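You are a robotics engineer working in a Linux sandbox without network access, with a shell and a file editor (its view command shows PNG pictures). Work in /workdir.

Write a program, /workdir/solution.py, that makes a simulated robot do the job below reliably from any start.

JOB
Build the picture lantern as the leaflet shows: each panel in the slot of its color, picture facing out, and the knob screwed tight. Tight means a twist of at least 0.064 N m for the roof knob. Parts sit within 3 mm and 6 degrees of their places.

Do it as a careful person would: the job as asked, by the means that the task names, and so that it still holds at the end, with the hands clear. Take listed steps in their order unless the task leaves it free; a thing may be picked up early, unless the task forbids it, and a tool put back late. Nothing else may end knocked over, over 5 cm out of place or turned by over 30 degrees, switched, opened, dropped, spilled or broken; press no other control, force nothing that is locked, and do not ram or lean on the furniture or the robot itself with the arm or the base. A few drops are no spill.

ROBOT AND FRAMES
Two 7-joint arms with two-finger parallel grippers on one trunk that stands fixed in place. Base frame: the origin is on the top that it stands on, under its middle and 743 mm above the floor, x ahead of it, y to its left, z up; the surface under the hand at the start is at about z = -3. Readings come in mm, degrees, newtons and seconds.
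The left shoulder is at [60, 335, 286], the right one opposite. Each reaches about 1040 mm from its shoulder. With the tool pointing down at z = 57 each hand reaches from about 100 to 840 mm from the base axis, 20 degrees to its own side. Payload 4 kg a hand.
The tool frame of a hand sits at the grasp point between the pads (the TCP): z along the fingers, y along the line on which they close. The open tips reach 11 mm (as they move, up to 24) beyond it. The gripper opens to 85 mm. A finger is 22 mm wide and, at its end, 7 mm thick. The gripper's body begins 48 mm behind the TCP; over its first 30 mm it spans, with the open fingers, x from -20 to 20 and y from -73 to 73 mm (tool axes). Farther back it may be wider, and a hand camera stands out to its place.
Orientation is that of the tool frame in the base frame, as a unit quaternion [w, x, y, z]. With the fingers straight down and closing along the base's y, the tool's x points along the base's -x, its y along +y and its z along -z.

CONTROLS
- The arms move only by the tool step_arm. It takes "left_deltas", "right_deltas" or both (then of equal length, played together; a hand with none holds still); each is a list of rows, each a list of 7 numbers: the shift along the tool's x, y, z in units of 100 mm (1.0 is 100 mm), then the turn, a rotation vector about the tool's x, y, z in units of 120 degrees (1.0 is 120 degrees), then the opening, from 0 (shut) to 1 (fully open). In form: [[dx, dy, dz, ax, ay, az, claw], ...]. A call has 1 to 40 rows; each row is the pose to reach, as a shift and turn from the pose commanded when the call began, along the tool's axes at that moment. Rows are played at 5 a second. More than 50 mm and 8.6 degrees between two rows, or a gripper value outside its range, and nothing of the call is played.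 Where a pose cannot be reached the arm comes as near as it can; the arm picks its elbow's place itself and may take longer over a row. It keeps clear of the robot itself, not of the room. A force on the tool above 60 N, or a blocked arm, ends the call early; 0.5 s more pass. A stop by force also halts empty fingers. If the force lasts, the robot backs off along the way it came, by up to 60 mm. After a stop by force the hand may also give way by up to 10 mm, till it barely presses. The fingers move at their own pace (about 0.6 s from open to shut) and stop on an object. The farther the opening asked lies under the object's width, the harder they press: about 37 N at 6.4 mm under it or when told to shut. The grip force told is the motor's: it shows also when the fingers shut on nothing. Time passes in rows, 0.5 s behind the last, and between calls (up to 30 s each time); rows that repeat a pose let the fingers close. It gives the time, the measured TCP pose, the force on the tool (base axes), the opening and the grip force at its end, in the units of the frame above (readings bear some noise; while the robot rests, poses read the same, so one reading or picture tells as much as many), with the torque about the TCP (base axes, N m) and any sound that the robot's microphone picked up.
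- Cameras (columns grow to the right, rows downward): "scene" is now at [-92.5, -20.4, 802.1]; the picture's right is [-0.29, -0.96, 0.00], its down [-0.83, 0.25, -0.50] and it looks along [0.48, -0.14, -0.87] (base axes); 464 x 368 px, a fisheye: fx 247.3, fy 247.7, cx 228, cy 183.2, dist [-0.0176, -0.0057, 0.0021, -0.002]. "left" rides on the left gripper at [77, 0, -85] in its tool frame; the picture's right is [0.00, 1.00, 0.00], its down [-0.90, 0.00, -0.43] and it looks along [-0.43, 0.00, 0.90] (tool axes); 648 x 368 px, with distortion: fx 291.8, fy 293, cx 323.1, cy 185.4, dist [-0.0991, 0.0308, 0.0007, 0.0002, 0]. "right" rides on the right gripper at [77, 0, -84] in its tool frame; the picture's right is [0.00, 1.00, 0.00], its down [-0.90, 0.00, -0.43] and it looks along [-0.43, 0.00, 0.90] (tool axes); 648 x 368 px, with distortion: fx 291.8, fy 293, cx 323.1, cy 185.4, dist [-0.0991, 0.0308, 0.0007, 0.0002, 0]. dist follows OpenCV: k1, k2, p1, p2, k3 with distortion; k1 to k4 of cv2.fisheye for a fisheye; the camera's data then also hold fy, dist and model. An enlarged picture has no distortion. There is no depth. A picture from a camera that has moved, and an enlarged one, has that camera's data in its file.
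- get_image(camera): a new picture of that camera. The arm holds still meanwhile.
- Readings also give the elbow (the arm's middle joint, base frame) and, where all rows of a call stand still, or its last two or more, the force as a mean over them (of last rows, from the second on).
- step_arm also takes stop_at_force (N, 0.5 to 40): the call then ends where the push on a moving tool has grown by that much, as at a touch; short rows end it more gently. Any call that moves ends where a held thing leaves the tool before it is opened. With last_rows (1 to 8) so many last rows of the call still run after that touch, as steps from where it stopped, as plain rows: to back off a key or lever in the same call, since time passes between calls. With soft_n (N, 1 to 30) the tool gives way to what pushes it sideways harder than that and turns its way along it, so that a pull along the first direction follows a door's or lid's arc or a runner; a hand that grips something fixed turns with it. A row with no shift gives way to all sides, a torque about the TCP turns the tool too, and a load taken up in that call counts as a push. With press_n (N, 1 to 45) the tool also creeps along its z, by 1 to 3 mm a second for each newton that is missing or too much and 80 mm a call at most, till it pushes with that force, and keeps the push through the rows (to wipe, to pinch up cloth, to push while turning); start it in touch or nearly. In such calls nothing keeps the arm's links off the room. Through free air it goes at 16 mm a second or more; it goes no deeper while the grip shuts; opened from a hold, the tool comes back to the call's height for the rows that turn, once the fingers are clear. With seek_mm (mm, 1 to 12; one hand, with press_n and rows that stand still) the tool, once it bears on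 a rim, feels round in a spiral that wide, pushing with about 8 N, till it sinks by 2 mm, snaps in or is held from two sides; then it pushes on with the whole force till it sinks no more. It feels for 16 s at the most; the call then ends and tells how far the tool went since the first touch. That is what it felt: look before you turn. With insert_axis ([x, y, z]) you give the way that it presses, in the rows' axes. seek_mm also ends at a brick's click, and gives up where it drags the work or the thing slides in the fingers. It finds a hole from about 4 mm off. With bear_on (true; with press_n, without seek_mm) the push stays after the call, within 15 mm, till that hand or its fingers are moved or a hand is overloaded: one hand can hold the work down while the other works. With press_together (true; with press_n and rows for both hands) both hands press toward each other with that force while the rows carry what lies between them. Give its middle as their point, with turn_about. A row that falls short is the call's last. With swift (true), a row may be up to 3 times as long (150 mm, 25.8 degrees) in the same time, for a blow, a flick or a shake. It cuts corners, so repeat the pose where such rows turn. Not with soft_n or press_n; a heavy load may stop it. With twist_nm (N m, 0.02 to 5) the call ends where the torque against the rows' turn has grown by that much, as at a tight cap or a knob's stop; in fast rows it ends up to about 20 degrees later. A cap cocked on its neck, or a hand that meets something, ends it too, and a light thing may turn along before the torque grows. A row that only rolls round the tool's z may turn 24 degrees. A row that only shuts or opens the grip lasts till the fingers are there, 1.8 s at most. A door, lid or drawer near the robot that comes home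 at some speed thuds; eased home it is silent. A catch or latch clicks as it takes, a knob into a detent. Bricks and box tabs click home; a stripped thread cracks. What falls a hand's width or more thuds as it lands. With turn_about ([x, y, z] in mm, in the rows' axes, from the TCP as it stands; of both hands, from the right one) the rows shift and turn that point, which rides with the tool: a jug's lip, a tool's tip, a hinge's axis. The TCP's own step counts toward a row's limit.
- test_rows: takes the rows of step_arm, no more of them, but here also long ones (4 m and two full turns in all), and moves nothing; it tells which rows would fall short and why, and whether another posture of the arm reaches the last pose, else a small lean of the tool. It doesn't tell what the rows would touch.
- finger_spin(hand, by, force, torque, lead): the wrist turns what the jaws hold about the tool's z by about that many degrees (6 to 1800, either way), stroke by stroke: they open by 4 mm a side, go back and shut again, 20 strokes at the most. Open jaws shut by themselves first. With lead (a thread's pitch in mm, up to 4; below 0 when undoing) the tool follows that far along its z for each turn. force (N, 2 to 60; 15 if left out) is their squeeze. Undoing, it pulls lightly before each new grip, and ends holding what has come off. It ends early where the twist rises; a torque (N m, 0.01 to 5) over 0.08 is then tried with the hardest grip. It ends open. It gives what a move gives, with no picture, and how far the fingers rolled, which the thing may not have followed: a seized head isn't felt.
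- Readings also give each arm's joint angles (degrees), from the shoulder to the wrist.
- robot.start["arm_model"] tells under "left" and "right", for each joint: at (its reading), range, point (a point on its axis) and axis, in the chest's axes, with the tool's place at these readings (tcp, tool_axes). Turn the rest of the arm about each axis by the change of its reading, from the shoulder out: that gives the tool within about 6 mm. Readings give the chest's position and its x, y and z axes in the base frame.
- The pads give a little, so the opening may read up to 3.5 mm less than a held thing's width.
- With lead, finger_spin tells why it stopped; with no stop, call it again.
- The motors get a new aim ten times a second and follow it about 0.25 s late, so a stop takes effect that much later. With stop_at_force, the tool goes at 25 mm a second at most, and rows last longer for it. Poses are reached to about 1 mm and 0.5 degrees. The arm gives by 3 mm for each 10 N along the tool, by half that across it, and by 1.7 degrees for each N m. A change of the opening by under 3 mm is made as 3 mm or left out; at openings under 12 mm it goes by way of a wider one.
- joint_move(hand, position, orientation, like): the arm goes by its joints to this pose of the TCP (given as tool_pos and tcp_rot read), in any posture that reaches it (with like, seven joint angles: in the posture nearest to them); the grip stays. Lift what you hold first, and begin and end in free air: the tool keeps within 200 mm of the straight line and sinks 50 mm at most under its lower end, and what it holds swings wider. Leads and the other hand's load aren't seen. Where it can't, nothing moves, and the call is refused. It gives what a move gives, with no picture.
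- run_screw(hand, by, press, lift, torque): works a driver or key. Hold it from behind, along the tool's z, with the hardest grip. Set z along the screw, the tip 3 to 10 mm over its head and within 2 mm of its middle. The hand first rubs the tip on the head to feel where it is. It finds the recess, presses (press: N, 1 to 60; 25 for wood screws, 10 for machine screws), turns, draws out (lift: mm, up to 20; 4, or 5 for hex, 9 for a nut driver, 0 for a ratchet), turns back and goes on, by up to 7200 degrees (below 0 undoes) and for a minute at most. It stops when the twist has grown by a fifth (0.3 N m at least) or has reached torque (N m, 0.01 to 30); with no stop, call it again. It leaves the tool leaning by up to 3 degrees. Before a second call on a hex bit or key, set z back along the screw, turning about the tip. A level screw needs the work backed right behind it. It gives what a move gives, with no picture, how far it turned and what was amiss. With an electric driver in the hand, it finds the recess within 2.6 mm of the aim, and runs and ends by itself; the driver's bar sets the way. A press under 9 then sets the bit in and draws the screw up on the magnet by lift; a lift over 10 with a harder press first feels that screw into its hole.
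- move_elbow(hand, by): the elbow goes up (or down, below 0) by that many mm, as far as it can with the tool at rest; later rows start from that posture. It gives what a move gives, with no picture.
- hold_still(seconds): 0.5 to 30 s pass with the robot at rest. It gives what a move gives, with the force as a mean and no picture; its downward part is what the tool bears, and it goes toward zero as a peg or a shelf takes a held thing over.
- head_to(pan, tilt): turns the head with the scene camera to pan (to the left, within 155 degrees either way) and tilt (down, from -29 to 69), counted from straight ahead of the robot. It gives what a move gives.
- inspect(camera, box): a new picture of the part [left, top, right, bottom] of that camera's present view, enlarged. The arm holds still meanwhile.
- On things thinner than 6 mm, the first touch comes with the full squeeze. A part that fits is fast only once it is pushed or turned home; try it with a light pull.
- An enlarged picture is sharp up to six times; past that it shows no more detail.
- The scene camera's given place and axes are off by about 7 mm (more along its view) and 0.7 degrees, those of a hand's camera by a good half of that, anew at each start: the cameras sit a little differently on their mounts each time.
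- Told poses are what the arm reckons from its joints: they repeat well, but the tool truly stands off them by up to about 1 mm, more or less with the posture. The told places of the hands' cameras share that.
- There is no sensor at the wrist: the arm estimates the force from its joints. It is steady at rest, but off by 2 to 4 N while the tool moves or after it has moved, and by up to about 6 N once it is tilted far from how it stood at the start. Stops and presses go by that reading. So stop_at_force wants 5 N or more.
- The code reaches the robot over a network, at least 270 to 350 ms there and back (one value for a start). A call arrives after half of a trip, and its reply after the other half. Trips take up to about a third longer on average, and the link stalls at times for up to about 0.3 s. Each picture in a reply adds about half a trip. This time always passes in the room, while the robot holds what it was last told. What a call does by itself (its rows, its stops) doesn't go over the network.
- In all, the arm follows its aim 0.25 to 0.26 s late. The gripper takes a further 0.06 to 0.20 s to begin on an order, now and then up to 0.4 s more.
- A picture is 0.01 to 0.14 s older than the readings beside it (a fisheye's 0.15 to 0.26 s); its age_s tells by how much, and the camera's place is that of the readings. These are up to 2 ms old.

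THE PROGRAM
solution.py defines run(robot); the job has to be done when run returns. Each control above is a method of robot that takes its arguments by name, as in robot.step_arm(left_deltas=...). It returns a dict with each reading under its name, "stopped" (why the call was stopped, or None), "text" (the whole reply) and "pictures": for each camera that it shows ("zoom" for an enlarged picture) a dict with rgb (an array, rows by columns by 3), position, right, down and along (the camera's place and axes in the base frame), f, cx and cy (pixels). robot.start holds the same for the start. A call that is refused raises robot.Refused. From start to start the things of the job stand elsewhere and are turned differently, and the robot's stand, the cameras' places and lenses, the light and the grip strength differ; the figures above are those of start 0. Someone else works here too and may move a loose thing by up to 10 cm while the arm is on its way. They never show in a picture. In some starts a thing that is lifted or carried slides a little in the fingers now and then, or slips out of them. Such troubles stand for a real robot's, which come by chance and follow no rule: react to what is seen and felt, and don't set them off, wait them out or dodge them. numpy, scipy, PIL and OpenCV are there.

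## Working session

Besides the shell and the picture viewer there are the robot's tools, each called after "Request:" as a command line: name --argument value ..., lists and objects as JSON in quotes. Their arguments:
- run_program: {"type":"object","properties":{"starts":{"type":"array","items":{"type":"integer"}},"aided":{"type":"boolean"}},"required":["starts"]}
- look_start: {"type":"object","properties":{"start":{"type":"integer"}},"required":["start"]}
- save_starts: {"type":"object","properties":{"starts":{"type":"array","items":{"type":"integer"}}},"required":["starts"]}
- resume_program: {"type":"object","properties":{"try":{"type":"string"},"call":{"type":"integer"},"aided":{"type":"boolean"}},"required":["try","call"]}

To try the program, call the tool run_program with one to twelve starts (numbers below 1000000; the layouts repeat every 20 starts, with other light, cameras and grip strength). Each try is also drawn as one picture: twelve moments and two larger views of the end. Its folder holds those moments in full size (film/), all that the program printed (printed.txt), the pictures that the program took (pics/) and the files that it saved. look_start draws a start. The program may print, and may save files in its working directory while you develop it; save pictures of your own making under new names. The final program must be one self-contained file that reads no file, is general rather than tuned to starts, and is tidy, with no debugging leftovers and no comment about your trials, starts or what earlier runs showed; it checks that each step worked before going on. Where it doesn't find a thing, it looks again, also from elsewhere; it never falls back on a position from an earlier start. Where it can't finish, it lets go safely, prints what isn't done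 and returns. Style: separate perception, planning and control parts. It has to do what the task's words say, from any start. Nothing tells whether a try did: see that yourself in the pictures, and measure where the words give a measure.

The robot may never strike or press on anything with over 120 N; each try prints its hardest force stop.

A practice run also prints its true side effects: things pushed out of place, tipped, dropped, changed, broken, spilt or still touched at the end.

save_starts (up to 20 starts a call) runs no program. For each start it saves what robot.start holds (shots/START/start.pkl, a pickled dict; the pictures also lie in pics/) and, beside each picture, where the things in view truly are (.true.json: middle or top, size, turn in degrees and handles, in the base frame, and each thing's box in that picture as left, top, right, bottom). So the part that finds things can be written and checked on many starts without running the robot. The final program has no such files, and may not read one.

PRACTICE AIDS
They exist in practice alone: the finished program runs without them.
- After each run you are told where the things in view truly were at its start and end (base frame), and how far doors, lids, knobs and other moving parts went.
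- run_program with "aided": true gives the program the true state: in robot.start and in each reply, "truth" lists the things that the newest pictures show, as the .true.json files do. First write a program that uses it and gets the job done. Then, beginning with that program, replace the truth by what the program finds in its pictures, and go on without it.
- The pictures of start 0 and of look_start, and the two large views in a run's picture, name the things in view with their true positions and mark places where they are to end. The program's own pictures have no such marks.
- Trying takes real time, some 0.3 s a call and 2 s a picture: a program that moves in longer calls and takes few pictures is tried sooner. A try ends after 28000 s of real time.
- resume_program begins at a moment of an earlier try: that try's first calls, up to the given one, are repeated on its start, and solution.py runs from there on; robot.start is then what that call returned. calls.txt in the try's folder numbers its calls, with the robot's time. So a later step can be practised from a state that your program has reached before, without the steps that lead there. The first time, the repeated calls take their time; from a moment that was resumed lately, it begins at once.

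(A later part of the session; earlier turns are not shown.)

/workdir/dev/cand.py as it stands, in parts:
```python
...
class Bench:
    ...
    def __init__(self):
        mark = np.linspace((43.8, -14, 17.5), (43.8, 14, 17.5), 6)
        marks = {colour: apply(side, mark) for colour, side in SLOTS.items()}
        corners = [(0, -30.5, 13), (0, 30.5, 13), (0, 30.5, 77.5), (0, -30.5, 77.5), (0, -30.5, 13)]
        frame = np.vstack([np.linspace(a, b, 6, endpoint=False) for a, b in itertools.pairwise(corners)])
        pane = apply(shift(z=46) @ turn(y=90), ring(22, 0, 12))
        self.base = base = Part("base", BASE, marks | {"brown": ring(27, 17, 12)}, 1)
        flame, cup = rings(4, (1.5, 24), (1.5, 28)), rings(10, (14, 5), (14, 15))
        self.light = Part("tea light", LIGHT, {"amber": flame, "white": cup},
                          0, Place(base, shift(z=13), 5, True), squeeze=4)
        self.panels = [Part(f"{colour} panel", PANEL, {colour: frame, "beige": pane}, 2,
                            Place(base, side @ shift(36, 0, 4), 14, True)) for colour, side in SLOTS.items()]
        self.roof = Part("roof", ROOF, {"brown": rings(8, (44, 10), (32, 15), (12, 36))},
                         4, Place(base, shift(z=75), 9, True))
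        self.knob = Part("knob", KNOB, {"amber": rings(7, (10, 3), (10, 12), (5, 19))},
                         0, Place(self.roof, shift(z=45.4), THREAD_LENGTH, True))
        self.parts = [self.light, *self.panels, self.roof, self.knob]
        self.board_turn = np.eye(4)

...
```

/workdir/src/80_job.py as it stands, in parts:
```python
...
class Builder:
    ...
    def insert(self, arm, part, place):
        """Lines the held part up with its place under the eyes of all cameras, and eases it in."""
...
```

```bash
cd /workdir && cat src/80_job.py
```

```text
# ======================================================================================
# The job: looking
# ======================================================================================

class Lookout:
    """Finds and measures things, moving the cameras as needed."""

    def __init__(self, robot, arms, bench):
        self.arms, self.bench = arms, bench
        robot.head_to(pan=0, tilt=66)
        self.head = Camera(robot, "scene", robot.get_image(camera="scene")["pictures"]["scene"])

    @property
    def level(self):
        """The height of the board's top."""
        return 0.0 if self.bench.base.pose is None else self.bench.base.pose[2, 3]

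    def other(self, arm):
        return next(other for other in self.arms.values() if other is not arm)

    def surroundings(self, arm, *without):
        bench = self.bench
        bodies = bench.standing() if bench.base.pose is None else bench.obstacles(*without) + bench.verge
        return [self.other(arm).body] + bodies

    def send(self, arm, tool):
        arm.travel(tool, self.surroundings(arm), self.level + HEADROOM)

    def park(self, *arms):
        for arm in arms or sorted(self.arms.values(), key=lambda arm: gap(arm.tool, arm.model.parked)[0]):
            if not arm.parked:
                with suppress(Trouble):
                    self.send(arm, arm.model.parked)
            if not arm.parked or arm.elbow_swing > 75:
                arm.untangle()

    def aim(self, arm, subject, points, wish, partner=None):
        """Brings a hand's camera to bear on points of the subject; returns whether it got there."""
        screens = self.bench.standing(subject) + [self.other(arm).body]
        arm.opening = 85.0
        tools = plan_viewpoints(arm.model, arm.camera.mount, points, screens, self.surroundings(arm), wish, partner)
        for tool in itertools.islice(tools, 3):
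            try:
                self.send(arm, tool)
                return True
            except Trouble:
                self.park(arm)
        return False

    def overviews(self, part):
        """Views of the table with the points to search round: from the head, and then from the hands."""
        grid = np.array(list(itertools.product((50, 220, 390), (85, 255, 425), [self.level + 15])))
        yield [(self.head.look(np.array([230, 230 * side, self.level]), 270), grid * [1, side, 1])
               for side in (1, -1)], self.head
        for x, y in itertools.product((250, 80, 400, -60), (-170, 170, -440, 440)):
            arm, centre = self.arms["left" if y > 0 else "right"], np.array([x, y, self.level + 15])
            self.park(self.other(arm))
            if self.aim(arm, part, centre + ring(80, 0, 8), (heading(centre - arm.model.shoulder), 65, 420)):
                yield [(arm.camera.look(centre, 190), centre + ring(115, 0, 4))], arm.camera

    def candidates(self, part, most_tilt=180):
        """Sightings of a part: near where it was last seen, the knob also on the roof, then anywhere on the table."""
        def closer_look(camera, point):
            if view := camera.look(point, part.shape.radius + 30):
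                sighting = recognise(part, view, point, self.bench.standing(part), most_tilt)
                if sighting.match * self.distinctness(part, sighting.pose, [view]) > 0.42:
                    yield sighting

        hints = [] if part.pose is None else [part.middle]
        if part is self.bench.knob and self.bench.roof_on_panels:
            hints.append(apply(part.seat.pose, part.shape.middle))
        yield from (sighting for hint in hints for sighting in closer_look(self.head, hint) if sighting.merit > 0.6)
        for views, camera in self.overviews(part):
            matches = [match for view, points in views for point in points
                       for match in search(part, view, point, 95, most_tilt)]
            spots = []
            for _, pose in sorted(matches, key=lambda match: -match[0] * self.likelihood(part, match[1])):
                middle = apply(pose, part.shape.middle)
                if all(norm(middle - spot) > part.shape.radius + 10 for spot in spots):
                    spots.append(middle)
            found = [sighting for spot in spots[:4] for sighting in closer_look(camera, spot)]
            yield from sorted(found, key=lambda sighting: -sighting.merit * self.likelihood(part, sighting.pose))

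    def likelihood(self, part, pose):
        """Lower for a pose in which the part would share its room with something else."""
        def depth(bodies):
            return max(-shape.distance(apply(inv(place) @ pose, [part.shape.middle]))[0] for shape, place in bodies)

        if part is self.bench.base:
            return 1.0
        return 0.75 if depth(self.bench.standing(part)) > 0 or depth(self.bench.verge) > 30 else 1.0

    def distinctness(self, part, pose, views):
        """Lower where what looks like the knob is beside the board and may be a fold of yellow cloth."""
        if part is not self.bench.knob or clearance(part.shape, pose, self.bench.verge) > 10:
            return 1.0
        return 1 - np.mean([blending(part, pose, view) for view in views])

    def find_base(self):
        """Finds the base and the board, and learns from them how the cameras really sit."""
        bench, base = self.bench, self.bench.base
        sighting = next(self.candidates(base, most_tilt=15), None)
        if sighting is None:
            raise Trouble("the base was not found")
        base.pose = levelled(sighting.pose)
        self.park()
        view = self.head.look(base.middle, 300)
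        fits = [(fit_edges(FIXTURES, base.pose @ side, [view], [(STAND, np.eye(4))], 8, (5, 5, 10, 1, 1, 1)), side)
                for side in SIDES]
        board, bench.board_turn = max(fits, key=lambda pair: pair[0].support)
        for arm in self.arms.values():
            pairs = []
            for aside, elevation in ((-90, 88), (-80, 42), (0, 65), (80, 42), (90, 88)):
                azimuth = heading(base.middle - arm.model.shoulder) + aside * arm.model.mirror
                if self.aim(arm, base, apply(base.pose, ring(45, BASE_TOP, 8)), (azimuth, elevation, 280)):
                    hand_view = arm.camera.look(base.middle, 80)
                    sighting = recognise(base, hand_view, base.middle, [], most_tilt=15)
                    if sighting.edges > 0.7:
                        pairs.append((hand_view.told, sighting.pose))
            if len(pairs) < 3:
                raise Trouble(f"the {arm.side} camera did not see the base well")
            arm.camera.correction, base.pose = calibrate(pairs)
            self.park(arm)
        self.head.correction = inv(view.told) @ bench.board @ inv(board.pose) @ view.told

    def take_stock(self, loose):
        """Notes where the base and the loose parts are now."""
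        self.park()
        self.follow_base([part for part in self.bench.parts if part not in loose])
        for part in loose:
            if part.pose is None or self.has_moved(part):
                part.pose = self.locate(part)
                self.park()

    def follow_base(self, riders):
        """Takes note if the base has shifted, with the board and the parts that ride on it."""
        base = self.bench.base
        view = self.head.look(base.middle, 100)
        near = best_fit(base, [base.pose], [view], self.bench.standing(base), doubt=(8, 8, 0.01, 0.01, 0.01, 4))
        if near.edges < 0.55:
            far = (sighting for sighting in self.candidates(base, most_tilt=15) if sighting.match > 0.55)
            near = next(far, near)
            self.park()
        if near.edges >= 0.55:
            change = levelled(placed(near.pose, np.r_[near.pose[:2, 3], self.level])) @ inv(base.pose)
            for part in [base, *riders]:
                part.pose = change @ (part.seat.pose if part.pose is None else part.pose)

    def has_moved(self, part):
        """Whether the head sees that the part is no longer where it was."""
        view, others = self.head.look(part.middle, part.shape.radius + 30), self.bench.standing(part)
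        if view is None or not unhidden(part.middle[None], view.eye, others).all():
            return False
        return best_fit(part, [part.pose], [view], others, doubt=(2, 2, 2, 3, 3, 3), retries=2).match < 0.5

    def locate(self, part):
        """The part's rough pose, or None."""
        sighting = self.look_in_racks(part) if part.shape is PANEL else None
        sighting = sighting or next(self.candidates(part), None)
        return sighting and sighting.pose

    def look_in_racks(self, panel):
        views = [self.head.look(apply(self.bench.board, [120, y, 40]), 100) for y in (-160, 160)]
        starts = [rack.pose @ shift(z=5) @ turn(y=degrees) @ shift(z=-5)
                  for rack in self.bench.racks() for degrees in (-6, 0, 4)]
        sighting = best_fit(panel, starts, views, self.bench.standing(panel), doubt=(2, 2, 1, 1, 6, 1))
        return sighting if sighting.match > 0.55 and sighting.paint > 0.6 else None

    def examine(self, part):
        """Measures a loose part where it was last seen, or else where it turns up; a poor match counts only late."""
        known = [] if part.pose is None else [part.pose]
        for rank, pose in enumerate(itertools.chain(known, (sighting.pose for sighting in self.candidates(part)))):
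            part.pose = pose
            self.park()
            if self.look_from_two_sides(part) > max(0.55 - rank / 60, 0.45):
                return
            self.park()
        part.pose = None
        raise Trouble(f"the {part.name} was not found")

    def look_from_two_sides(self, part):
        """Refines a part's rough pose; returns the merit of the result."""
        middle, others = part.middle, self.bench.standing(part)
        overhead = [view for view in [self.head.look(middle, part.shape.radius + 30)] if view]
        arm = min(self.arms.values(), key=lambda arm: arm.model.awkwardness(middle))
        views, starts = [], [part.pose]
        for aside in (50, -50):
            azimuth = heading(middle - arm.model.shoulder) + aside * arm.model.mirror
            if self.aim(arm, part, middle + ring(10, 0, 6), (azimuth, 48, 320), views[0].eye if views else None):
                views.append(arm.camera.look(middle, part.shape.radius + 25))
                starts.append(recognise(part, views[-1], middle, others).pose)
        if len(views + overhead) < 2:
            return 0.0
        if part.shape is PANEL:
            starts += [start @ shift(z=80) @ turn(x=180) for start in starts]
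        sighting = best_fit(part, starts, (views + overhead)[:2], others, slack=0.2, retries=20, by="merit")
        part.pose = right_way_round(part, sighting.pose, views + overhead, others)
        if self.bench.on_stud(part):
            part.set_upright()
        return sighting.merit * self.distinctness(part, part.pose, views)

    def confirm(self, arm, part):
        """A last look from the hand that is about to take the part."""
        view = arm.camera.look(part.middle, part.shape.radius + 10)
        if view is not None:
            others = self.bench.standing(part) + [arm.body]
            sighting = best_fit(part, [part.pose], [view], others, doubt=(1, 1, 1, 0.5, 0.5, 0.5), retries=4)
            if sighting.edges < 0.45:
                raise Trouble(f"the {part.name} has moved")
            part.pose = sighting.pose

    def measure(self, part, holder, tool=None):
        """Fits a part and its holder in the same views, so that the errors of the cameras' places cancel.

        tool: the pose of the hand that has the part between its fingers; without it, the part is thought seated.
        """
        corners = np.vstack([apply(thing.pose, thing.shape.corners) for thing in (part, holder)])
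        centre = (corners.min(axis=0) + corners.max(axis=0)) / 2
        radius = 0.9 * norm(corners - centre, axis=1).max()
        near = [arm.camera for arm in self.arms.values() if norm(arm.camera.pose[:3, 3] - centre) < 480]
        views = [view for camera in [self.head, *near] if (view := camera.look(centre, radius))]
        hands = [arm.body for arm in self.arms.values()]
        others = self.bench.standing(holder) + hands
        doubt = (6, 6, 1 if holder.seat else 0.01, 0.05, 0.05, 3)
        pose = levelled(best_fit(holder, [holder.pose], views, others, doubt=doubt, slack=0.4, retries=4).pose)
        fits = [fit_in_view(holder.shape, pose, view, others) for view in views]
        if all(fit.support < 0.55 for fit in fits):
            raise Trouble(f"the {holder.name} is not where it was")
        holder.pose = pose
        for view, fit in zip(views, fits):
            if fit.support > 0.55:
                view.pose = holder.pose @ inv(fit.pose) @ view.pose
        starts, doubt = seated_guesses(part) if tool is None else held_guesses(part, tool)
        others = self.bench.standing(part) + hands
        sighting = best_fit(part, starts, views, others, doubt=doubt)
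        if sighting.edges < 0.45:
            raise Trouble(f"the {part.name} is not where it should be")
        part.pose = right_way_round(part, sighting.pose, views, others) if tool is None else sighting.pose


# ======================================================================================
# The job: building
# ======================================================================================

class Builder:
    """Fits the parts one after another, and goes on only when a part is seen to sit right."""

    def __init__(self, robot):
        self.robot, self.bench = robot, Bench()
        self.arms = {side: Arm(robot, side) for side in HANDS}
        self.lookout = Lookout(robot, self.arms, self.bench)
        self.pending = list(self.bench.parts)
        self.failures = []

    def build(self):
        self.lookout.park()
        self.lookout.find_base()
        while self.pending:
            self.install(self.pending[0])
            self.pending.pop(0)
            self.failures.clear()

    def install(self, part):
        """Moves a part on, grip by grip, until it is seated."""
        for attempt in range(16):
            try:
                if attempt and part is self.bench.knob:
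                    self.check_roof()
                self.lookout.take_stock(self.pending)
                if self.transfer(part):
                    return
            except Trouble as trouble:
                print(f"Trying again: {trouble}.")
                self.let_go(part)
        raise Trouble(f"the {part.name} could not be fitted")

    def check_roof(self):
        """Puts the roof back if a mishap with the knob has unseated it."""
        self.lookout.examine(self.bench.roof)
        if not self.bench.roof_on_panels:
            self.install(self.bench.roof)

    def transfer(self, part):
        """Takes a part to its seat or to a place on the way there; returns whether it is seated."""
        bench, lookout = self.bench, self.lookout
        lookout.examine(part)
        if part.seat.misfit(part)[0] < 5 and part is not bench.knob and self.is_seated(part):
            return True
        models = {side: arm.model for side, arm in self.arms.items()}
        plan = TransferPlanner(part, bench, models, grips_of(part), self.failures).plan()
        if plan is None:
            raise Trouble(f"no hand can get at the {part.name}")
        arm, place = self.arms[plan.side], plan.place
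        self.failures.append((plan.side, part.pose @ plan.grip.tool))
        lookout.park(lookout.other(arm))
        self.pick(arm, part, plan.grip)
        if place.final and part is bench.knob:
            if bench.on_stud(part):
                self.watch(arm, part, place)
            else:
                self.deliver(arm, part, Place(place.holder, place.offset @ shift(z=THREAD_LENGTH), 1))
            self.tighten(arm)
        else:
            self.deliver(arm, part, place)
        arm.release()
        if place.final and not self.is_seated(part):
            raise Trouble(f"the {part.name} does not sit right")
        self.failures.pop()
        return place.final

    def is_seated(self, part):
        """Whether the part is seen to sit in its holder, and that holder in its own."""
        holder = part.seat.holder
        self.lookout.measure(part, holder)
        return part.seat.holds(part) and (holder.seat is None or self.is_seated(holder))

    def pick(self, arm, part, grip):
        arm.opening, standoff = grip.opening, part.pose @ grip.tool @ shift(z=-STANDOFF)
        try:
            self.lookout.send(arm, standoff)
        except NoWay:
            self.lookout.park(arm)
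            self.lookout.send(arm, standoff)
        self.lookout.confirm(arm, part)
        if arm.feel_to(part.pose @ grip.tool) > 4:
            raise Trouble(f"the {arm.side} hand met something on its way to the {part.name}")
        arm.set_opening(grip.width - part.squeeze)
        if not arm.is_loaded() or abs(arm.width - grip.width) > 3.5:
            arm.set_opening(grip.opening)
            raise Trouble(f"the {arm.side} hand did not get hold of the {part.name}")
        part.pose = arm.tool @ inv(grip.tool)

    def deliver(self, arm, part, place):
        """Brings the held part over a place, and puts it in or down there."""
        beside, _, turned = place.misfit(part)
        if beside > 3 or turned > 10:
            self.carry(arm, part, place)
        if place.depth:
            self.insert(arm, part, place)
        else:
            self.guide(arm, part, [shift(z=-3) @ place.pose], pace=4, stop_at_force=6)

    def guide(self, arm, part, poses, **options):
        """Leads the held part through the poses."""
        hold = inv(part.pose) @ arm.tool
        arm.follow([pose @ hold for pose in poses], **options)
        self.keep_track(arm, part, hold)

    def keep_track(self, arm, part, hold):
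        """Notes where the held part is after a move, or where it fell."""
        part.pose = arm.tool @ inv(hold)
        if not arm.is_loaded():
            part.pose = fallen(part, self.bench)
            raise Trouble(f"the {part.name} slipped out of the fingers")

    def carry(self, arm, part, place):
        self.guide(arm, part, [lifted(part.pose)], pace=9)
        hold, over = inv(part.pose) @ arm.tool, hovering(part, place)
        load = [(part.shape, inv(over @ hold) @ shift(z=-slide) @ over) for slide in (0, part.slide / 2)]
        try:
            arm.travel(over @ hold, self.lookout.surroundings(arm, part), self.lookout.level, load)
        finally:
            self.keep_track(arm, part, hold)

    def watch(self, arm, part, place):
        """Brings the other hand's camera to bear on the place where this hand is at work."""
        watcher = self.lookout.other(arm)
        points = apply(place.pose @ shift(z=place.depth + 3), np.vstack(list(part.paint.values())))
        self.lookout.aim(watcher, part, points, (80 * watcher.model.mirror, 38, 380), arm.camera.pose[:3, 3])

    def insert(self, arm, part, place):
        """Lines the held part up with its place under the eyes of all cameras, and eases it in."""
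        self.watch(arm, part, place)
        aims = itertools.cycle(place.moved(shift(*offset)) for offset in AIMS)
        aim = next(aims)
        for count in range(30):
            self.lookout.measure(part, place.holder, arm.tool)
            if place.holds(part):
                return
            beside, above, turned = aim.misfit(part)
            start, *way = way_in(aim.facing(part))
            if above < place.depth + 1:
                self.guide(arm, part, [shift(z=place.depth + 5 - above) @ part.pose], pace=4)
            elif beside > 0.8 + count / 40 or turned > max(1.5, 70 / part.shape.radius) or above > place.depth + 6:
                self.guide(arm, part, [shift(z=5) @ start, start], pace=5, stop_at_force=8)
            else:
                self.guide(arm, part, way, pace=2, stop_at_force=6)
                aim = next(aims)
        raise Trouble(f"the {part.name} did not go in")

    def tighten(self, arm):
        """Screws the knob down until it has taken the full twist twice, and then turns the roof square again."""
        knob, roof = self.bench.knob, self.bench.roof
        roll, twists = heading(-arm.tool[:3, 0]), 0
        for stroke in range(30):
            twists = twists + 1 if arm.screw() else 0
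            self.lookout.measure(knob, roof, arm.tool)
            over = shift(*apply(knob.pose, (finger_reach(KNOB_WIDTH) + 3.5) * UP))
            arm.move([over @ turn(z=roll + back) @ DOWN for back in (-45, 60)])
            if twists == 2 or knob.seat.misfit(knob)[1] > max(THREAD_LENGTH + 1 - stroke * THREAD_PITCH / 4, 2):
                break
        if twists < 2 or not knob.seat.holds(knob):
            raise Trouble("the knob does not run down its thread")
        arm.set_opening(KNOB_WIDTH - knob.squeeze)
        for _ in range(3):
            self.lookout.measure(roof, self.bench.base, arm.tool)
            if max(roof.seat.misfit(roof)) < 1.2:
                break
            self.guide(arm, roof, [roof.seat.facing(roof).pose] * 2, stop_at_force=8)

    def let_go(self, part):
        """After a mishap: puts down what a hand still holds, and draws the hands back."""
        for arm in self.arms.values():
            if arm.is_loaded() and not self.bench.on_stud(part):
                self.set_aside(arm, part)
            if arm.is_loaded():
                arm.release()
            elif arm.tool[2, 3] < self.lookout.level + HEADROOM - 5:
                arm.back_off()

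    def set_aside(self, arm, part):
        """Puts the held part in a free place, or else lowers it until it touches."""
        try:
            self.lookout.park(self.lookout.other(arm))
            grip = Grip(inv(part.pose) @ arm.tool, arm.width, arm.width, 0)
            if plan := TransferPlanner(part, self.bench, {arm.side: arm.model}, [grip]).plan(first_stage=1):
                self.deliver(arm, part, plan.place)
                return
        except Trouble as trouble:
            print(f"Lowering the {part.name} where it is: {trouble}.")
        if arm.is_loaded():
            arm.follow([placed(arm.tool, np.r_[arm.tool[:2, 3], self.lookout.level])], pace=5, stop_at_force=6)


def run(robot):
    builder = Builder(robot)
    try:
        builder.build()
    except Trouble as trouble:
        print(f"Stopped: {trouble}. Not done: {', '.join(part.name for part in builder.pending)}.")
    try:
        builder.lookout.park()
    except Trouble as trouble:
        print(f"The hands could not be parked: {trouble}.")
```

```bash
cd /workdir && cat src/70_control.py && grep -n "def held_guesses" -A14 src/*.py && grep -n "def seated_guesses" -A12 src/*.py && grep -n "def way_in" -A12 src/*.py
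```

```text
# ======================================================================================
# Control
# ======================================================================================

class Arm:
    """Moves one hand and keeps its latest reading."""

    def __init__(self, robot, side):
        self.robot, self.side, self.reading = robot, side, robot.start
        self.model = ArmModel(robot.start, side)
        self.camera = Camera(robot, side, robot.start["pictures"][side], lambda: self.tool)
        self.opening = 85.0

    @property
    def tool(self):
        pose = shift(*self.reading[f"{self.side}_tool_pos"])
        pose[:3, :3] = Rotation.from_quat(np.roll(self.reading[f"{self.side}_tcp_rot"], -1)).as_matrix()
        return pose

    @property
    def width(self):
        return self.reading[f"{self.side}_gripper_width"]

    @property
    def joints(self):
        return self.reading[f"{self.side}_joint angles"]

    @property
    def elbow_swing(self):
        """How far the upper arm is rolled out of the usual posture."""
        return abs(self.joints[2])

    @property
    def parked(self):
        return max(gap(self.tool, self.model.parked)) < 10

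    @property
    def body(self):
        return gripper(round(self.width)), self.tool

    def call(self, control, **arguments):
        """Runs a control that moves the arm. Returns why it stopped early, or None."""
        self.reading = command(self.robot, control, **arguments)
        return self.reading["stopped"]

    def follow(self, poses, pace=45.0, **options):
        """Goes through the poses, at most pace mm a row. Returns why it stopped early, or None."""
        path = [self.tool]
        for start, end in itertools.pairwise([self.tool, *poses]):
            step = step_between(start, end)
            count = int(max(norm(step[:3]) / pace, norm(step[3:]) / 8)) + 1
            path += [start @ nudge(step * (k + 1) / count) for k in range(count)]
        for first in range(0, len(path) - 1, 40):
            steps = np.array([step_between(path[first], pose) for pose in path[first + 1:first + 41]])
            rows = np.c_[steps[:, :3] / 100, steps[:, 3:] / 120, np.full(len(steps), self.opening / 85)]
            if stopped := self.call("step_arm", **{f"{self.side}_deltas": rows.tolist()}, **options):
                return stopped
        return None

    def move(self, poses, **options):
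        """Goes through the poses in free air and checks that it got there."""
        stopped = self.follow(poses, **options)
        if stopped:
            raise Trouble(f"the {self.side} hand was stopped: {stopped}")
        if max(gap(self.tool, poses[-1])) > 2:
            self.follow(poses[-1:], **options)
        if max(gap(self.tool, poses[-1])) > 4:
            raise Trouble(f"the {self.side} hand fell short")

    def feel_to(self, target):
        """Goes slowly and exactly to the target unless it touches something. Returns how far it stayed off."""
        for _ in range(3):
            touched = self.follow([target], pace=5, stop_at_force=8)
            if touched or gap(self.tool, target)[0] < 0.9:
                break
        return gap(self.tool, target)[0]

    def travel(self, target, bodies, floor, load=()):
        """Goes over the bodies to the target; load holds what is carried, in the tool's frame."""
        moving = [(gripper(round(max(self.width, self.opening))), np.eye(4)), *load]
        if self.elbow_swing > 30:
            self.call("move_elbow", hand=self.side, by=200)
        route = plan_route(self.model, self.tool, self.joints[-1], target, moving, bodies, floor)
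        if route is None:
            raise NoWay(f"the {self.side} hand has no clear way")
        if clearance(moving[0][0], target, bodies) > 0:
            self.move(route)
        else:
            self.move(route[:-1])
            self.move(route[-1:], pace=5, stop_at_force=8)

    def untangle(self):
        """Goes up, by its joints into the usual posture if it can, and down to the parking place."""
        goal = shift(z=90) @ self.model.parked
        self.follow([placed(self.tool, np.r_[self.tool[:2, 3], goal[2, 3]])], pace=25)
        try:
            self.call("joint_move", hand=self.side, like=self.model.posture(goal).tolist(),
                      position=goal[:3, 3].tolist(),
                      orientation=np.roll(Rotation.from_matrix(goal[:3, :3]).as_quat(), 1).tolist())
        except Trouble:
            self.move([goal], pace=25)
        self.move([self.model.parked])

    def set_opening(self, opening):
        self.opening = float(np.clip(opening, 0, 85))
        self.follow([self.tool] * 2)

    def back_off(self):
        self.follow([self.tool @ shift(z=-STANDOFF)], pace=12)

    def release(self):
        self.set_opening(self.width + 11)
        self.back_off()

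    def is_loaded(self):
        """Whether the fingers press on something; fingers that are still on their way tell nothing yet."""
        for _ in range(3):
            if self.width < self.opening + 2:
                break
            if self.reading[f"{self.side}_grip_force"] > 5 and "left the tool" not in str(self.reading.get("stopped")):
                return True
            self.set_opening(self.opening)
        return False

    def screw(self):
        """Turns the knob on by one stroke and lets go of it. Returns whether the full twist was reached."""
        stopped = self.call("finger_spin", hand=self.side, by=120, lead=THREAD_PITCH, torque=KNOB_TORQUE)
        self.opening = 38.0
        return "torque asked" in str(stopped)
src/40_search.py:189:def held_guesses(part, tool):
src/40_search.py-190-    """The same for a held part: it stays midway between the fingers, but it may slide along them."""
src/40_search.py-191-    closing = tool[:3, 1]
src/40_search.py-192-    centred = shift(*closing * (closing @ (tool[:3, 3] - part.middle))) @ part.pose
src/40_search.py-193-    starts = [shift(z=-slide) @ centred for slide in np.arange(-8, part.slide, 4)]
src/40_search.py-194-    return starts, np.r_[5 - 4 * abs(closing @ part.pose[:3, :3]), [part.sway] * 3]
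src/40_search.py-195-
src/40_search.py-196-
src/40_search.py-197-def picture_side(pose, views, others):
src/40_search.py-198-    """Above 0 if the views show a panel's picture on its +x side, or its blank back on the other."""
src/40_search.py-199-    ys, zs = np.meshgrid(np.linspace(-22, 22, 45), np.linspace(24, 68, 45))
src/40_search.py-200-    points = apply(pose, np.dstack([0 * ys, ys, zs]))
src/40_search.py-201-    vote = 0.0
src/40_search.py-202-    for view in views:
src/40_search.py-203-        facing = unit(view.eye - points[22, 22]) @ pose[:3, 0]
src/40_search.py:183:def seated_guesses(part):
src/40_search.py-184-    """Start poses for a part that was let go in its seat, where it may lean, and how far they may be off."""
src/40_search.py-185-    leaning = [part.seat.facing(part).pose @ turn(y=degrees) for degrees in (0, -3, 3)]
src/40_search.py-186-    return [part.pose, *leaning], np.repeat([5, part.sway], 3)
src/40_search.py-187-
src/40_search.py-188-
src/40_search.py-189-def held_guesses(part, tool):
src/40_search.py-190-    """The same for a held part: it stays midway between the fingers, but it may slide along them."""
src/40_search.py-191-    closing = tool[:3, 1]
src/40_search.py-192-    centred = shift(*closing * (closing @ (tool[:3, 3] - part.middle))) @ part.pose
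src/40_search.py-193-    starts = [shift(z=-slide) @ centred for slide in np.arange(-8, part.slide, 4)]
src/40_search.py-194-    return starts, np.r_[5 - 4 * abs(closing @ part.pose[:3, :3]), [part.sway] * 3]
src/40_search.py-195-
src/65_grasp.py:141:def way_in(place):
src/65_grasp.py-142-    """A part's poses from just over the rim down into its place, wiggling where it enters."""
src/65_grasp.py-143-    rim = place.pose @ shift(z=place.depth)
src/65_grasp.py-144-    wiggle = [shift(*ring(0.5, z, 5)[k % 5]) for k, z in enumerate(np.arange(0.5, -2.5, -0.15))]
src/65_grasp.py-145-    return [rim @ pose for pose in (shift(z=3), *wiggle, shift(z=-3), shift(z=-place.depth - 0.5))]
src/65_grasp.py-146-
src/65_grasp.py-147-
src/65_grasp.py-148-def cheapest(costs, extras):
src/65_grasp.py-149-    """The index of about the lowest entry of an array of costs, or None; the extras are added to it only as needed.
src/65_grasp.py-150-
src/65_grasp.py-151-    An extra is (axes, function): a further cost that is dear to work out and depends on the index along these axes.
src/65_grasp.py-152-    """
src/65_grasp.py-153-    priorities, added = costs.copy(), set()
```

```bash
cd /workdir && cat dev/lg.sh dev/sm.sh dev/debug.py; grep -n "measure" runs/046_start88/log.txt | head -40 | cut -c1-200
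```

```text
# lg.sh run start from to [pattern to drop]
awk -v a=$3 -v b=$4 '{n=substr($1,2)+0; if ($0 !~ /^\[/ || (n>=a && n<=b)) print}' /workdir/runs/$1_start$2/log.txt | grep -vE "${5:-recognise}" | sed -E "s/ +/ /g; s/\[ /[/g; s/ \]/]/g; s/'//g; s/ tilt 0.0//; s/ [0-9]+s\]/]/" | cut -c1-190
# sm.sh run : one line per start
for d in $(ls -dv /workdir/runs/$1_start*); do echo -n "${d##*_}: "; grep -E "===|PRINT|real time|SOUND|Error" $d/log.txt | sed -E "s/ [0-9]+s\]/]/; s/=== transfer //; s/PRINT Trying again: (the )?/!/; s/ panel//; s/\['[0-9].*//; s/ +/ /g; s/\] /]/; s/SOUND heard: /~/" | cut -c1-60 | tr '\n' ' ' | cut -c1-${2:-700}; echo; done


# ---- development logging ----
import time, pickle, traceback
np.set_printoptions(precision=2, suppress=True, linewidth=200, legacy='1.25')
_LOG = open('log.txt', 'w'); _N = [0]; _T = [0.0]; _TRUTH = {}; _B = [None]
_NAMES = {'base': 'lantern base', 'tea light': 'battery tea light', 'roof': 'lantern roof', 'knob': 'roof knob', 'green panel': 'tulip panel', 'yellow panel': 'sun panel', 'orange panel': 'leaf panel', 'blue panel': 'snowflake panel'}
def log(*a): print(f'[{_N[0]} {_T[0]:.0f}s]', *a, file=_LOG, flush=True)
def _ps(p): return 'None' if p is None else f"{p[:3,3].round(1)} yaw {heading(p[:3,0]):.1f} tilt {tilt(p):.1f}"
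def _tr(part):
    t = _TRUTH.get(_NAMES.get(part.name))
    return '' if t is None or part.pose is None else f"| vs truth {(part.middle - t['centre']).round(1)} tilt {t['tilt']}"
class _Spy:
    def __init__(s, r): s.r = r; s.start = r.start; s.Refused = r.Refused
    def __getattr__(s, n):
        def f(**k):
            _N[0] += 1
            o = getattr(s.r, n)(**k)
            _T[0] = o.get('time_s', _T[0])
            for t in o.get('truth', []): _TRUTH[t['name']] = t
            if o.get('stopped'): log('   STOP', n, o['stopped'].split(';')[0].replace('the force on the tool changed by as much as was asked', 'touch'))
            for line in o['text'].split('\n'):
                if 'sound' in line or 'heard' in line: log('   SOUND', line)
            if n in ('finger_spin', 'joint_move'): log('  ', n, o.get('fingers rolled'), np.round(o[k['hand'] + '_joint angles']).astype(int))
            return o
        return f
def _wrap(owner, name, after=None, before=None):
    g = globals(); f = getattr(owner, name) if owner else g[name]
    def w(*a, **k):
        if before: before(*a, **k)
        r = f(*a, **k)
        if after: after(r, *a, **k)
        return r
    setattr(owner, name, w) if owner else g.__setitem__(name, w)
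_LAST = []
_wrap(Trouble, '__init__', lambda r, s, *a: log('   trouble:', *a))
_FITS = []
_wrap(View, '__init__', lambda r, v, *a: setattr(v, 'call', _N[0]))
def _shape_name(sh):
    return next((k for k, v in globals().items() if v is sh), None) or next(f'gripper({w})' for w in range(100) if gripper(w) is sh)
def _fit(r, part, starts, views, others, **k):
    import sys
    _LAST.append(f'{r.edges:.2f}/{r.paint:.2f}')
    _FITS.append(dict(call=_N[0], part=part.name, by=sys._getframe(2).f_code.co_name, starts=starts, views=[(v.call, v.pose) for v in views], others=[(_shape_name(s), p) for s, p in others],
                      kw=k, pose=r.pose, edges=r.edges, paint=r.paint, truth=_TRUTH.get(_NAMES.get(part.name))))
_wrap(None, 'best_fit', _fit)
_wrap(Arm, 'set_opening', lambda r, a, o: log('  opening', round(o), a.width, a.tool[:3, 3].round(1), a.reading[a.side + '_force'], 'grip', a.reading[a.side + '_grip_force']))
_wrap(None, 'recognise', lambda r, part, *a, **k: part.name != 'base' and log('  recognise', part.name, _ps(r.pose), _LAST[-1]))
_wrap(None, 'picture_side', lambda r, *a: log('  picture_side', round(r, 3)))
_wrap(None, 'calibrate', lambda r, s, *a: log('calibrate', len(s), step_between(np.eye(4), r[0]), _ps(r[1])))
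_wrap(Lookout, 'has_moved', lambda r, s, p: r and log('MOVED?', p.name, _LAST[-1], _tr(p)))
_wrap(Lookout, 'locate', lambda r, s, p: log('  locate', p.name, _ps(r)))
_wrap(Lookout, 'follow_base', lambda r, s, p: log('  follow_base', _ps(s.bench.base.pose), _LAST[-1], _tr(s.bench.base)))
_wrap(Lookout, 'aim', lambda r, s, a, p, *x: r or log('NO VIEWPOINT', a.side, p.name))
_wrap(TransferPlanner, 'plan', lambda r, s, **k: r and log('plan', r.side, 'final', r.place.final, f'c{r.cost:.1f}', 'w', r.grip.width, r.grip.opening, 'pitch', round(lean(r.grip.tool)), 'leans', round(lean(s.part.pose @ r.grip.tool)), round(lean(r.place.pose @ r.grip.tool)), 'to', r.place.holder.name, _ps(r.place.pose)))
_wrap(Lookout, 'find_base', lambda r, s: log('head', step_between(np.eye(4), s.head.correction), 'turn', heading(s.bench.board_turn[:3, 0]), _tr(s.bench.base)))
_wrap(Lookout, 'examine', lambda r, s, p: log('examine', p.name, _ps(p.pose), _LAST[-1], _tr(p)))
_wrap(Lookout, 'confirm', lambda r, s, a, p: log('confirm', _ps(p.pose), _LAST[-1], _tr(p)))
def _rel(p, h):
    if p.seat and h is p.seat.holder:
        q = inv(p.seat.pose) @ p.pose; return np.r_[q[:3, 3], turn_vector(swing(UP, q[:3, 2]))[:2], wrap(heading(q[:3, 0]) * p.folds) / max(p.folds, 1)]
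    return step_between(h.pose, p.pose)
_wrap(Lookout, 'measure', lambda r, s, p, h, *a, **k: log('  measure', p.name, _rel(p, h), _LAST[-2:], h.name, _ps(h.pose), (wrap(_TRUTH['roof knob']['yaw'] - _TRUTH['lantern roof']['yaw']) if 'roof knob' in _TRUTH and 'lantern roof' in _TRUTH and p.name in ('knob', 'roof') else '')))
def _force(a): return f"F {np.array(a.reading[a.side + '_force'])} w {a.width}"
_wrap(Builder, 'guide', lambda r, s, a, p, poses, **k: log('  guide', len(poses), 'short', step_between(poses[-1], p.pose), _force(a)))
_wrap(Arm, 'travel', lambda r, a, t, *x, **k: log('  travel', a.side, t[:3, 3].round(), 'lean', round(lean(t)), np.round(a.joints).astype(int)))
def _save(tag):
    b = _B[0]
    pickle.dump(dict(poses={p.name: p.pose for p in [b.bench.base] + b.bench.parts}, corr={c.name: c.correction for c in [b.lookout.head] + [a.camera for a in b.arms.values()]},
                     pending=[p.name for p in b.pending], openings={h: a.opening for h, a in b.arms.items()}, start=b.robot.start, head=b.lookout.head.lens), open(f'state_{_N[0]}_{tag}.pkl', 'wb'))
_wrap(Builder, 'transfer', before=lambda s, p: (_B.__setitem__(0, s), log('=== transfer', p.name), _save(p.name.split()[0])))
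_print = print
def print(*a, **k):
    _print(*a, **k)
    if 'file' not in k: log('PRINT', *a, _LAST[-2:])
_run = run
def run(robot):
    t0 = time.time()
    try: _run(_Spy(robot))
    except Exception: log(traceback.format_exc()); _print('CRASH')
    finally: pickle.dump(_FITS, open('fits.pkl', 'wb')); log('real time', round(time.time() - t0), 'cpu', round(time.process_time()))
52:[88 180s]   measure tea light [-0.07 -0.67 26.67  3.32 -1.22  0.  ] ['0.81/1.00', '0.69/0.80'] base [196.5  42.    3.8] yaw 1.8 tilt 0.0 
54:[92 186s]   measure tea light [-0.02 -0.31  7.58 -3.39  1.06  0.  ] ['0.84/1.00', '0.76/0.87'] base [196.5  41.9   3.8] yaw 1.8 tilt 0.0 
56:[96 191s]   measure tea light [ 0.09  0.48  8.34  3.38 -1.04  0.  ] ['0.83/1.00', '0.75/0.80'] base [196.5  41.9   3.8] yaw 1.8 tilt 0.0 
58:[100 196s]   measure tea light [-0.3  -0.57  7.33 -3.18  0.92  0.  ] ['0.83/1.00', '0.75/0.84'] base [196.5  42.    3.8] yaw 1.8 tilt 0.0 
60:[104 202s]   measure tea light [ 0.34  0.53  8.8   3.32 -1.71  0.  ] ['0.82/1.00', '0.74/0.84'] base [196.5  41.9   3.8] yaw 1.8 tilt 0.0 
62:[108 207s]   measure tea light [ 0.04 -0.22  7.89 -3.41  1.72  0.  ] ['0.84/1.00', '0.79/0.87'] base [196.5  41.9   3.8] yaw 1.8 tilt 0.0 
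64:[112 212s]   measure tea light [-0.32  0.4   8.43  3.4  -1.32  0.  ] ['0.78/1.00', '0.76/0.83'] base [196.5  42.1   3.8] yaw 1.8 tilt 0.0 
66:[116 217s]   measure tea light [-0.2  -0.82  7.11 -3.46  1.38  0.  ] ['0.86/1.00', '0.78/0.85'] base [196.4  41.8   3.8] yaw 1.8 tilt 0.0 
68:[120 222s]   measure tea light [ 0.83  0.5   8.42  3.79 -1.68  0.  ] ['0.83/1.00', '0.75/0.82'] base [196.5  42.    3.8] yaw 1.8 tilt 0.0 
70:[124 228s]   measure tea light [-0.5  -0.49  7.18 -3.66  1.57  0.  ] ['0.85/1.00', '0.78/0.87'] base [196.5  42.    3.8] yaw 1.8 tilt 0.0 
72:[128 233s]   measure tea light [-0.26  0.38  8.91  3.44 -0.99  0.  ] ['0.80/1.00', '0.74/0.80'] base [196.5  42.1   3.8] yaw 1.8 tilt 0.0 
74:[132 238s]   measure tea light [-0.17 -0.29  9.25 -5.31  1.94  0.  ] ['0.83/1.00', '0.77/0.83'] base [196.6  42.    3.8] yaw 1.8 tilt 0.0 
76:[136 243s]   measure tea light [-0.02  0.25  6.72  4.77 -1.51  0.  ] ['0.84/1.00', '0.73/0.82'] base [196.5  41.9   3.8] yaw 1.8 tilt 0.0 
78:[140 249s]   measure tea light [ 0.66 -0.11  7.88 -2.8   0.44  0.  ] ['0.86/1.00', '0.75/0.86'] base [196.5  41.9   3.8] yaw 1.8 tilt 0.0 
80:[144 254s]   measure tea light [ 0.27  0.42  8.01  3.25 -1.18  0.  ] ['0.82/1.00', '0.76/0.84'] base [196.5  42.    3.8] yaw 1.8 tilt 0.0 
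82:[148 259s]   measure tea light [-0.56 -0.38  8.34 -3.58  1.24  0.  ] ['0.78/1.00', '0.76/0.84'] base [196.6  42.    3.8] yaw 1.8 tilt 0.0 
84:[152 264s]   measure tea light [ 0.13  0.52  8.19  3.49 -1.29  0.  ] ['0.82/1.00', '0.76/0.82'] base [196.6  41.9   3.8] yaw 1.8 tilt 0.0 
86:[156 268s]   measure tea light [-0.05 -0.23  7.3  -3.19  1.32  0.  ] ['0.82/1.00', '0.78/0.84'] base [196.5  42.1   3.8] yaw 1.8 tilt 0.0 
88:[160 273s]   measure tea light [ 0.18  0.49  8.13  3.36 -1.32  0.  ] ['0.83/1.00', '0.75/0.83'] base [196.5  42.    3.8] yaw 1.8 tilt 0.0 
90:[164 279s]   measure tea light [-0.71 -0.97  7.84 -3.48  1.49  0.  ] ['0.81/1.00', '0.75/0.84'] base [196.5  42.    3.8] yaw 1.8 tilt 0.0 
92:[168 284s]   measure tea light [ 0.53  0.8   8.82  3.55 -1.46  0.  ] ['0.79/1.00', '0.75/0.82'] base [196.6  42.    3.8] yaw 1.8 tilt 0.0 
94:[172 289s]   measure tea light [-0.57 -0.93  8.52 -5.44  1.94  0.  ] ['0.83/1.00', '0.79/0.85'] base [196.5  42.    3.8] yaw 1.8 tilt 0.0 
96:[176 294s]   measure tea light [ 0.72  1.17  6.78  5.18 -1.88  0.  ] ['0.81/1.00', '0.73/0.80'] base [196.5  42.    3.8] yaw 1.8 tilt 0.0 
98:[180 299s]   measure tea light [-0.02 -0.65  8.03 -3.49  1.1   0.  ] ['0.82/1.00', '0.75/0.84'] base [196.6  41.9   3.8] yaw 1.8 tilt 0.0 
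100:[184 304s]   measure tea light [-0.21  0.12  8.47  3.78 -1.15  0.  ] ['0.81/1.00', '0.76/0.84'] base [196.6  42.    3.8] yaw 1.8 tilt 0.0 
102:[188 309s]   measure tea light [-0.02 -0.24  9.   -5.39  2.36  0.  ] ['0.84/1.00', '0.79/0.85'] base [196.4  42.    3.8] yaw 1.8 tilt 0.0 
104:[192 315s]   measure tea light [-0.34  0.22  6.92  1.94 -0.35  0.  ] ['0.81/1.00', '0.72/0.79'] base [196.5  42.    3.9] yaw 1.8 tilt 0.0 
106:[196 324s]   measure tea light [ 0.45 -0.31 -0.01 -0.18 -0.68  0.  ] ['0.83/1.00', '0.80/0.81'] base [196.7  42.    3.9] yaw 1.8 tilt 0.0 
108:[201 331s]   measure tea light [ 0.2  -0.23 -0.11 -0.62 -0.02  0.  ] ['0.85/0.95', '0.88/0.95'] base [196.5  42.    3.9] yaw 1.8 tilt 0.0 
126:[228 391s]   measure orange panel [10.64 -0.14 51.67  0.01 -0.56 -0.31] ['0.84/1.00', '0.91/0.80'] base [196.2  41.9   3.9] yaw 1.9 tilt 0.0 
128:[232 397s]   measure orange panel [ 0.15  0.06 17.08  0.03  0.06 -0.33] ['0.78/1.00', '0.93/0.81'] base [196.2  42.    3.8] yaw 1.9 tilt 0.0 
130:[236 408s]   measure orange panel [ 0.06 -0.19  0.25  0.13 -0.04 -0.28] ['0.78/1.00', '0.92/0.79'] base [195.9  41.7   3.8] yaw 2.3 tilt 0.0 
133:[241 415s]   measure orange panel [ 0.2  -0.08  0.05  0.3   2.43 -0.34] ['0.77/1.00', '0.88/0.85'] base [195.7  41.6   3.8] yaw 2.2 tilt 0.0 
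151:[266 465s]   measure blue panel [ 9.71  1.97 53.46  0.65 -0.21 -0.25] ['0.90/0.80', '0.85/0.72'] base [195.8  41.8   3.9] yaw 2.2 tilt 0.0 
153:[270 472s]   measure blue panel [-0.43  0.32 17.19  0.23 -0.1   0.34] ['0.86/0.86', '0.83/0.71'] base [195.9  41.8   3.9] yaw 2.2 tilt 0.0 
155:[274 482s]   measure blue panel [ 0.26 -0.03  0.39 -0.07 -0.02  0.03] ['0.89/0.89', '0.86/0.74'] base [196.   42.3   3.9] yaw 1.9 tilt 0.0 
158:[279 489s]   measure blue panel [ 0.01 -0.09  0.03  0.16  0.26  0.07] ['0.89/0.86', '0.91/0.74'] base [196.   42.3   3.9] yaw 1.9 tilt 0.0 
177:[303 542s]   measure yellow panel [11.31  0.52 53.83 -0.24 -0.57 -0.82] ['0.74/0.93', '0.94/0.77'] base [195.9  42.3   3.9] yaw 1.9 tilt 0.0 
179:[307 548s]   measure yellow panel [-0.3   0.36 17.27  0.29  0.24  0.02] ['0.71/0.90', '0.88/0.73'] base [195.8  42.4   3.9] yaw 1.9 tilt 0.0 
181:[311 559s]   measure yellow panel [-0.17  0.27 -0.05  0.05  0.04  0.33] ['0.74/0.91', '0.88/0.72'] base [195.9  42.3   3.9] yaw 2.0 tilt 0.0 
```

```bash
cd /workdir && for s in 59 83 85 79 87 88 89 90 91 92; do echo -n "$s: "; grep -E "opening" runs/046_start$s/log.txt | head -1 | cut -c1-130; done; echo; grep -n "slipped" -B8 runs/046_start83/log.txt | grep -v recognise | cut -c1-170 | head -30; grep -n "LIGHT" src/*.py
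```

```text
59: [122 257s]   opening 32 35.1 [104.8 211.7  28.1] [-0.8, 0.4, 0.4] grip 14.5
83: [138 306s]   opening 32 35.5 [158.5 369.1  21.3] [1.6, 0.8, 1.6] grip 11.4
85: [82 177s]   opening 32 35.7 [191.7  92.4  34.1] [-0.3, -1.2, 0.9] grip 8.1
79: [81 168s]   opening 32 35.6 [168.6 271.7  30.8] [1.0, 1.3, -0.5] grip 19.2
87: [103 223s]   opening 32 35.7 [146.6 237.3  35.3] [2.3, 2.5, -0.7] grip 10.0
88: [81 171s]   opening 32 35.6 [224.9 210.3  34.2] [0.0, -1.3, 0.9] grip 13.0
89: [107 226s]   opening 32 35.5 [182.3 275.7  38. ] [-2.6, -1.6, 0.8] grip 10.1
90: [80 154s]   opening 32 35.6 [187.4 163.5  32.2] [1.6, -0.9, -0.6] grip 11.3
91: [76 153s]   opening 32 35.6 [216.4 166.1  31.4] [0.3, 1.7, 0.9] grip 16.4
92: [87 176s]   opening 32 35.6 [217.8 220.1  33.4] [2.8, 1.4, 0.7] grip 13.6

89-[140 312s]   travel left [254.  83.  70.] lean 30 [ 57  43   4 102   1  65   7]
90-[142 319s]    trouble: the right hand fell short
91-[143 324s]   travel right [ 413. -464.  306.] lean 0 [ 0 10 26 96 -4 75 26]
92-[144 328s]   travel right [231. -99. 227.] lean 26 [ 19  -8  -9 137 -36  42 -98]
93-[147 328s]   measure tea light [-0.72 -0.02 28.   -1.62 -0.94  0.  ] ['0.72/0.97', '0.73/0.64'] base [249.1  92.   -1.2] yaw -7.1 tilt 0.0 
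94-[149 336s]   opening 32 34.0 [256.2  82.2  50.4] [0.0, -1.2, 3.7] grip 4.1
95-[150 337s]   opening 32 34.0 [256.2  82.3  50.4] [0.1, -1.0, 3.6] grip 3.4
96-[151 338s]   opening 32 34.0 [256.2  82.3  50.4] [0.3, -1.1, 3.7] grip 3.8
97:[151 338s]    trouble: the tea light slipped out of the fingers
98:[151 338s] PRINT Trying again: the tea light slipped out of the fingers. ['0.72/0.97', '0.73/0.64']
src/20_models.py:24:LIGHT = Shape([lathe([(18, 0), (18, 18.3)], 48), lathe([(2.6, 18.3), (4.4, 24.5), (2.9, 31.3), (0.6, 37)], 16)])
src/25_parts.py:80:        self.light = Part("tea light", LIGHT, {"amber": flame, "white": cup},
src/65_grasp.py:78:    grips = round_grips(11, 14, 36) if part.shape is LIGHT else knob_grips()
```

```bash
cd /workdir && cp -r src dev/src_046 && python - <<'E'
import sys
sys.path.insert(0,'dev'); from ed import *
sub('25', "squeeze=4)", "squeeze=5)")
sub('80', """        aim = next(aims)
        for count in range(30):""", """        aim, leeway = next(aims), max(1.5, 70 / part.shape.radius)
        for count in range(30):""")
sub('80', "turned > max(1.5, 70 / part.shape.radius) or above", "turned > leeway + count / 4 or above")
E
sed -n 1,60p src/10_geometry.py; cat src/50_camera.py; grep -n "def command" -A12 src/*.py
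```

```text
"""Builds the picture lantern: tea light, four panels, roof and knob, in the leaflet's order.

Lengths are in mm and angles in degrees. A pose is a 4 x 4 matrix in the robot's base frame.
The file has six parts: geometry, models, perception, planning, control and the job itself.
"""
import itertools
from contextlib import suppress
from dataclasses import dataclass, replace
from functools import lru_cache
from operator import attrgetter

import cv2
import numpy as np
from scipy.optimize import least_squares
from scipy.spatial import ConvexHull
from scipy.spatial.transform import Rotation


class Trouble(Exception):
    """A step did not work."""


class NoWay(Trouble):
    """No clear route was found, and nothing has moved."""


def command(robot, control, **arguments):
    """Runs one of the robot's controls and returns its reply."""
    try:
        return getattr(robot, control)(**arguments)
    except robot.Refused as refusal:
        raise Trouble(f"{control} was refused: {refusal}") from refusal


# ======================================================================================
# Geometry
# ======================================================================================

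UP = np.array([0.0, 0.0, 1.0])
norm = np.linalg.norm
inv = np.linalg.inv


def shift(x=0.0, y=0.0, z=0.0):
    pose = np.eye(4)
    pose[:3, 3] = x, y, z
    return pose


def turn(x=0.0, y=0.0, z=0.0):
    """The turn by a rotation vector."""
    pose = np.eye(4)
    pose[:3, :3] = cv2.Rodrigues(np.radians([x, y, z]))[0]
    return pose


def turn_vector(pose):
    return Rotation.from_matrix(pose[:3, :3]).as_rotvec(degrees=True)




# ======================================================================================
# Perception: the cameras
# ======================================================================================

class Camera:
    """Takes enlarged pictures of places; carrier() gives the pose of what the camera rides on."""

    def __init__(self, robot, name, picture, carrier=lambda: np.eye(4)):
        self.robot, self.name, self.lens, self.carrier = robot, name, picture, carrier
        self.mount = inv(carrier()) @ camera_pose(picture)
        self.correction = np.eye(4)

    @property
    def pose(self):
        return self.carrier() @ self.mount @ self.correction

    def raw_pixels(self, local):
        lens, zero = self.lens, np.zeros(3)
        matrix = np.array([[lens["f"], 0, lens["cx"]], [0, lens.get("fy", lens["f"]), lens["cy"]], [0, 0, 1.0]])
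        project = cv2.fisheye.projectPoints if lens.get("model") == "fisheye" else cv2.projectPoints
        return project(local[None], zero, zero, matrix, np.array(lens.get("dist", [0] * 4), float))[0].reshape(-1, 2)

    def look(self, point, radius):
        """A view of what lies within the radius of a point, or None if the point is out of sight."""
        local = apply(inv(self.pose), point)
        size = np.array(self.lens["rgb"].shape[1::-1])
        if local[2] < 0.6 * norm(local[:2]):
            return None
        centre, *rim = self.raw_pixels(np.vstack([local, local + ring(radius, 0, 16)]))
        if (centre < 8).any() or (centre > size - 8).any():
            return None
        half = np.maximum(np.abs(rim - centre).max(axis=0), size / 12)
        window = np.r_[np.maximum(centre - half, 0), np.minimum(centre + half, size)].round().astype(int)
        reply = command(self.robot, "inspect", camera=self.name, box=window.tolist())
        return View(reply["pictures"]["zoom"], self.correction)


def calibrate(sightings):
    """The error of a camera's mount and the pose of the level base, from (told camera pose, fitted base) pairs."""
    def unpack(x):
        return nudge(x[:6]), shift(*x[6:9]) @ turn(z=x[9])

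    def misses(x):
        correction, base = unpack(x)
        steps = [step_between(base, told @ correction @ inv(told) @ seen) for told, seen in sightings]
        return np.r_[(np.array(steps) / [0.3, 0.3, 0.5, 0.4, 0.4, 0.1]).ravel(), x[:6] / [5, 5, 5, 1, 1, 1]]

    first = sightings[0][1]
    return unpack(least_squares(misses, np.r_[np.zeros(6), first[:3, 3], heading(first[:3, 0])], loss="soft_l1").x)
src/10_geometry.py:27:def command(robot, control, **arguments):
src/10_geometry.py-28-    """Runs one of the robot's controls and returns its reply."""
src/10_geometry.py-29-    try:
src/10_geometry.py-30-        return getattr(robot, control)(**arguments)
src/10_geometry.py-31-    except robot.Refused as refusal:
src/10_geometry.py-32-        raise Trouble(f"{control} was refused: {refusal}") from refusal
src/10_geometry.py-33-
src/10_geometry.py-34-
src/10_geometry.py-35-# ======================================================================================
src/10_geometry.py-36-# Geometry
src/10_geometry.py-37-# ======================================================================================
src/10_geometry.py-38-
src/10_geometry.py-39-UP = np.array([0.0, 0.0, 1.0])
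```

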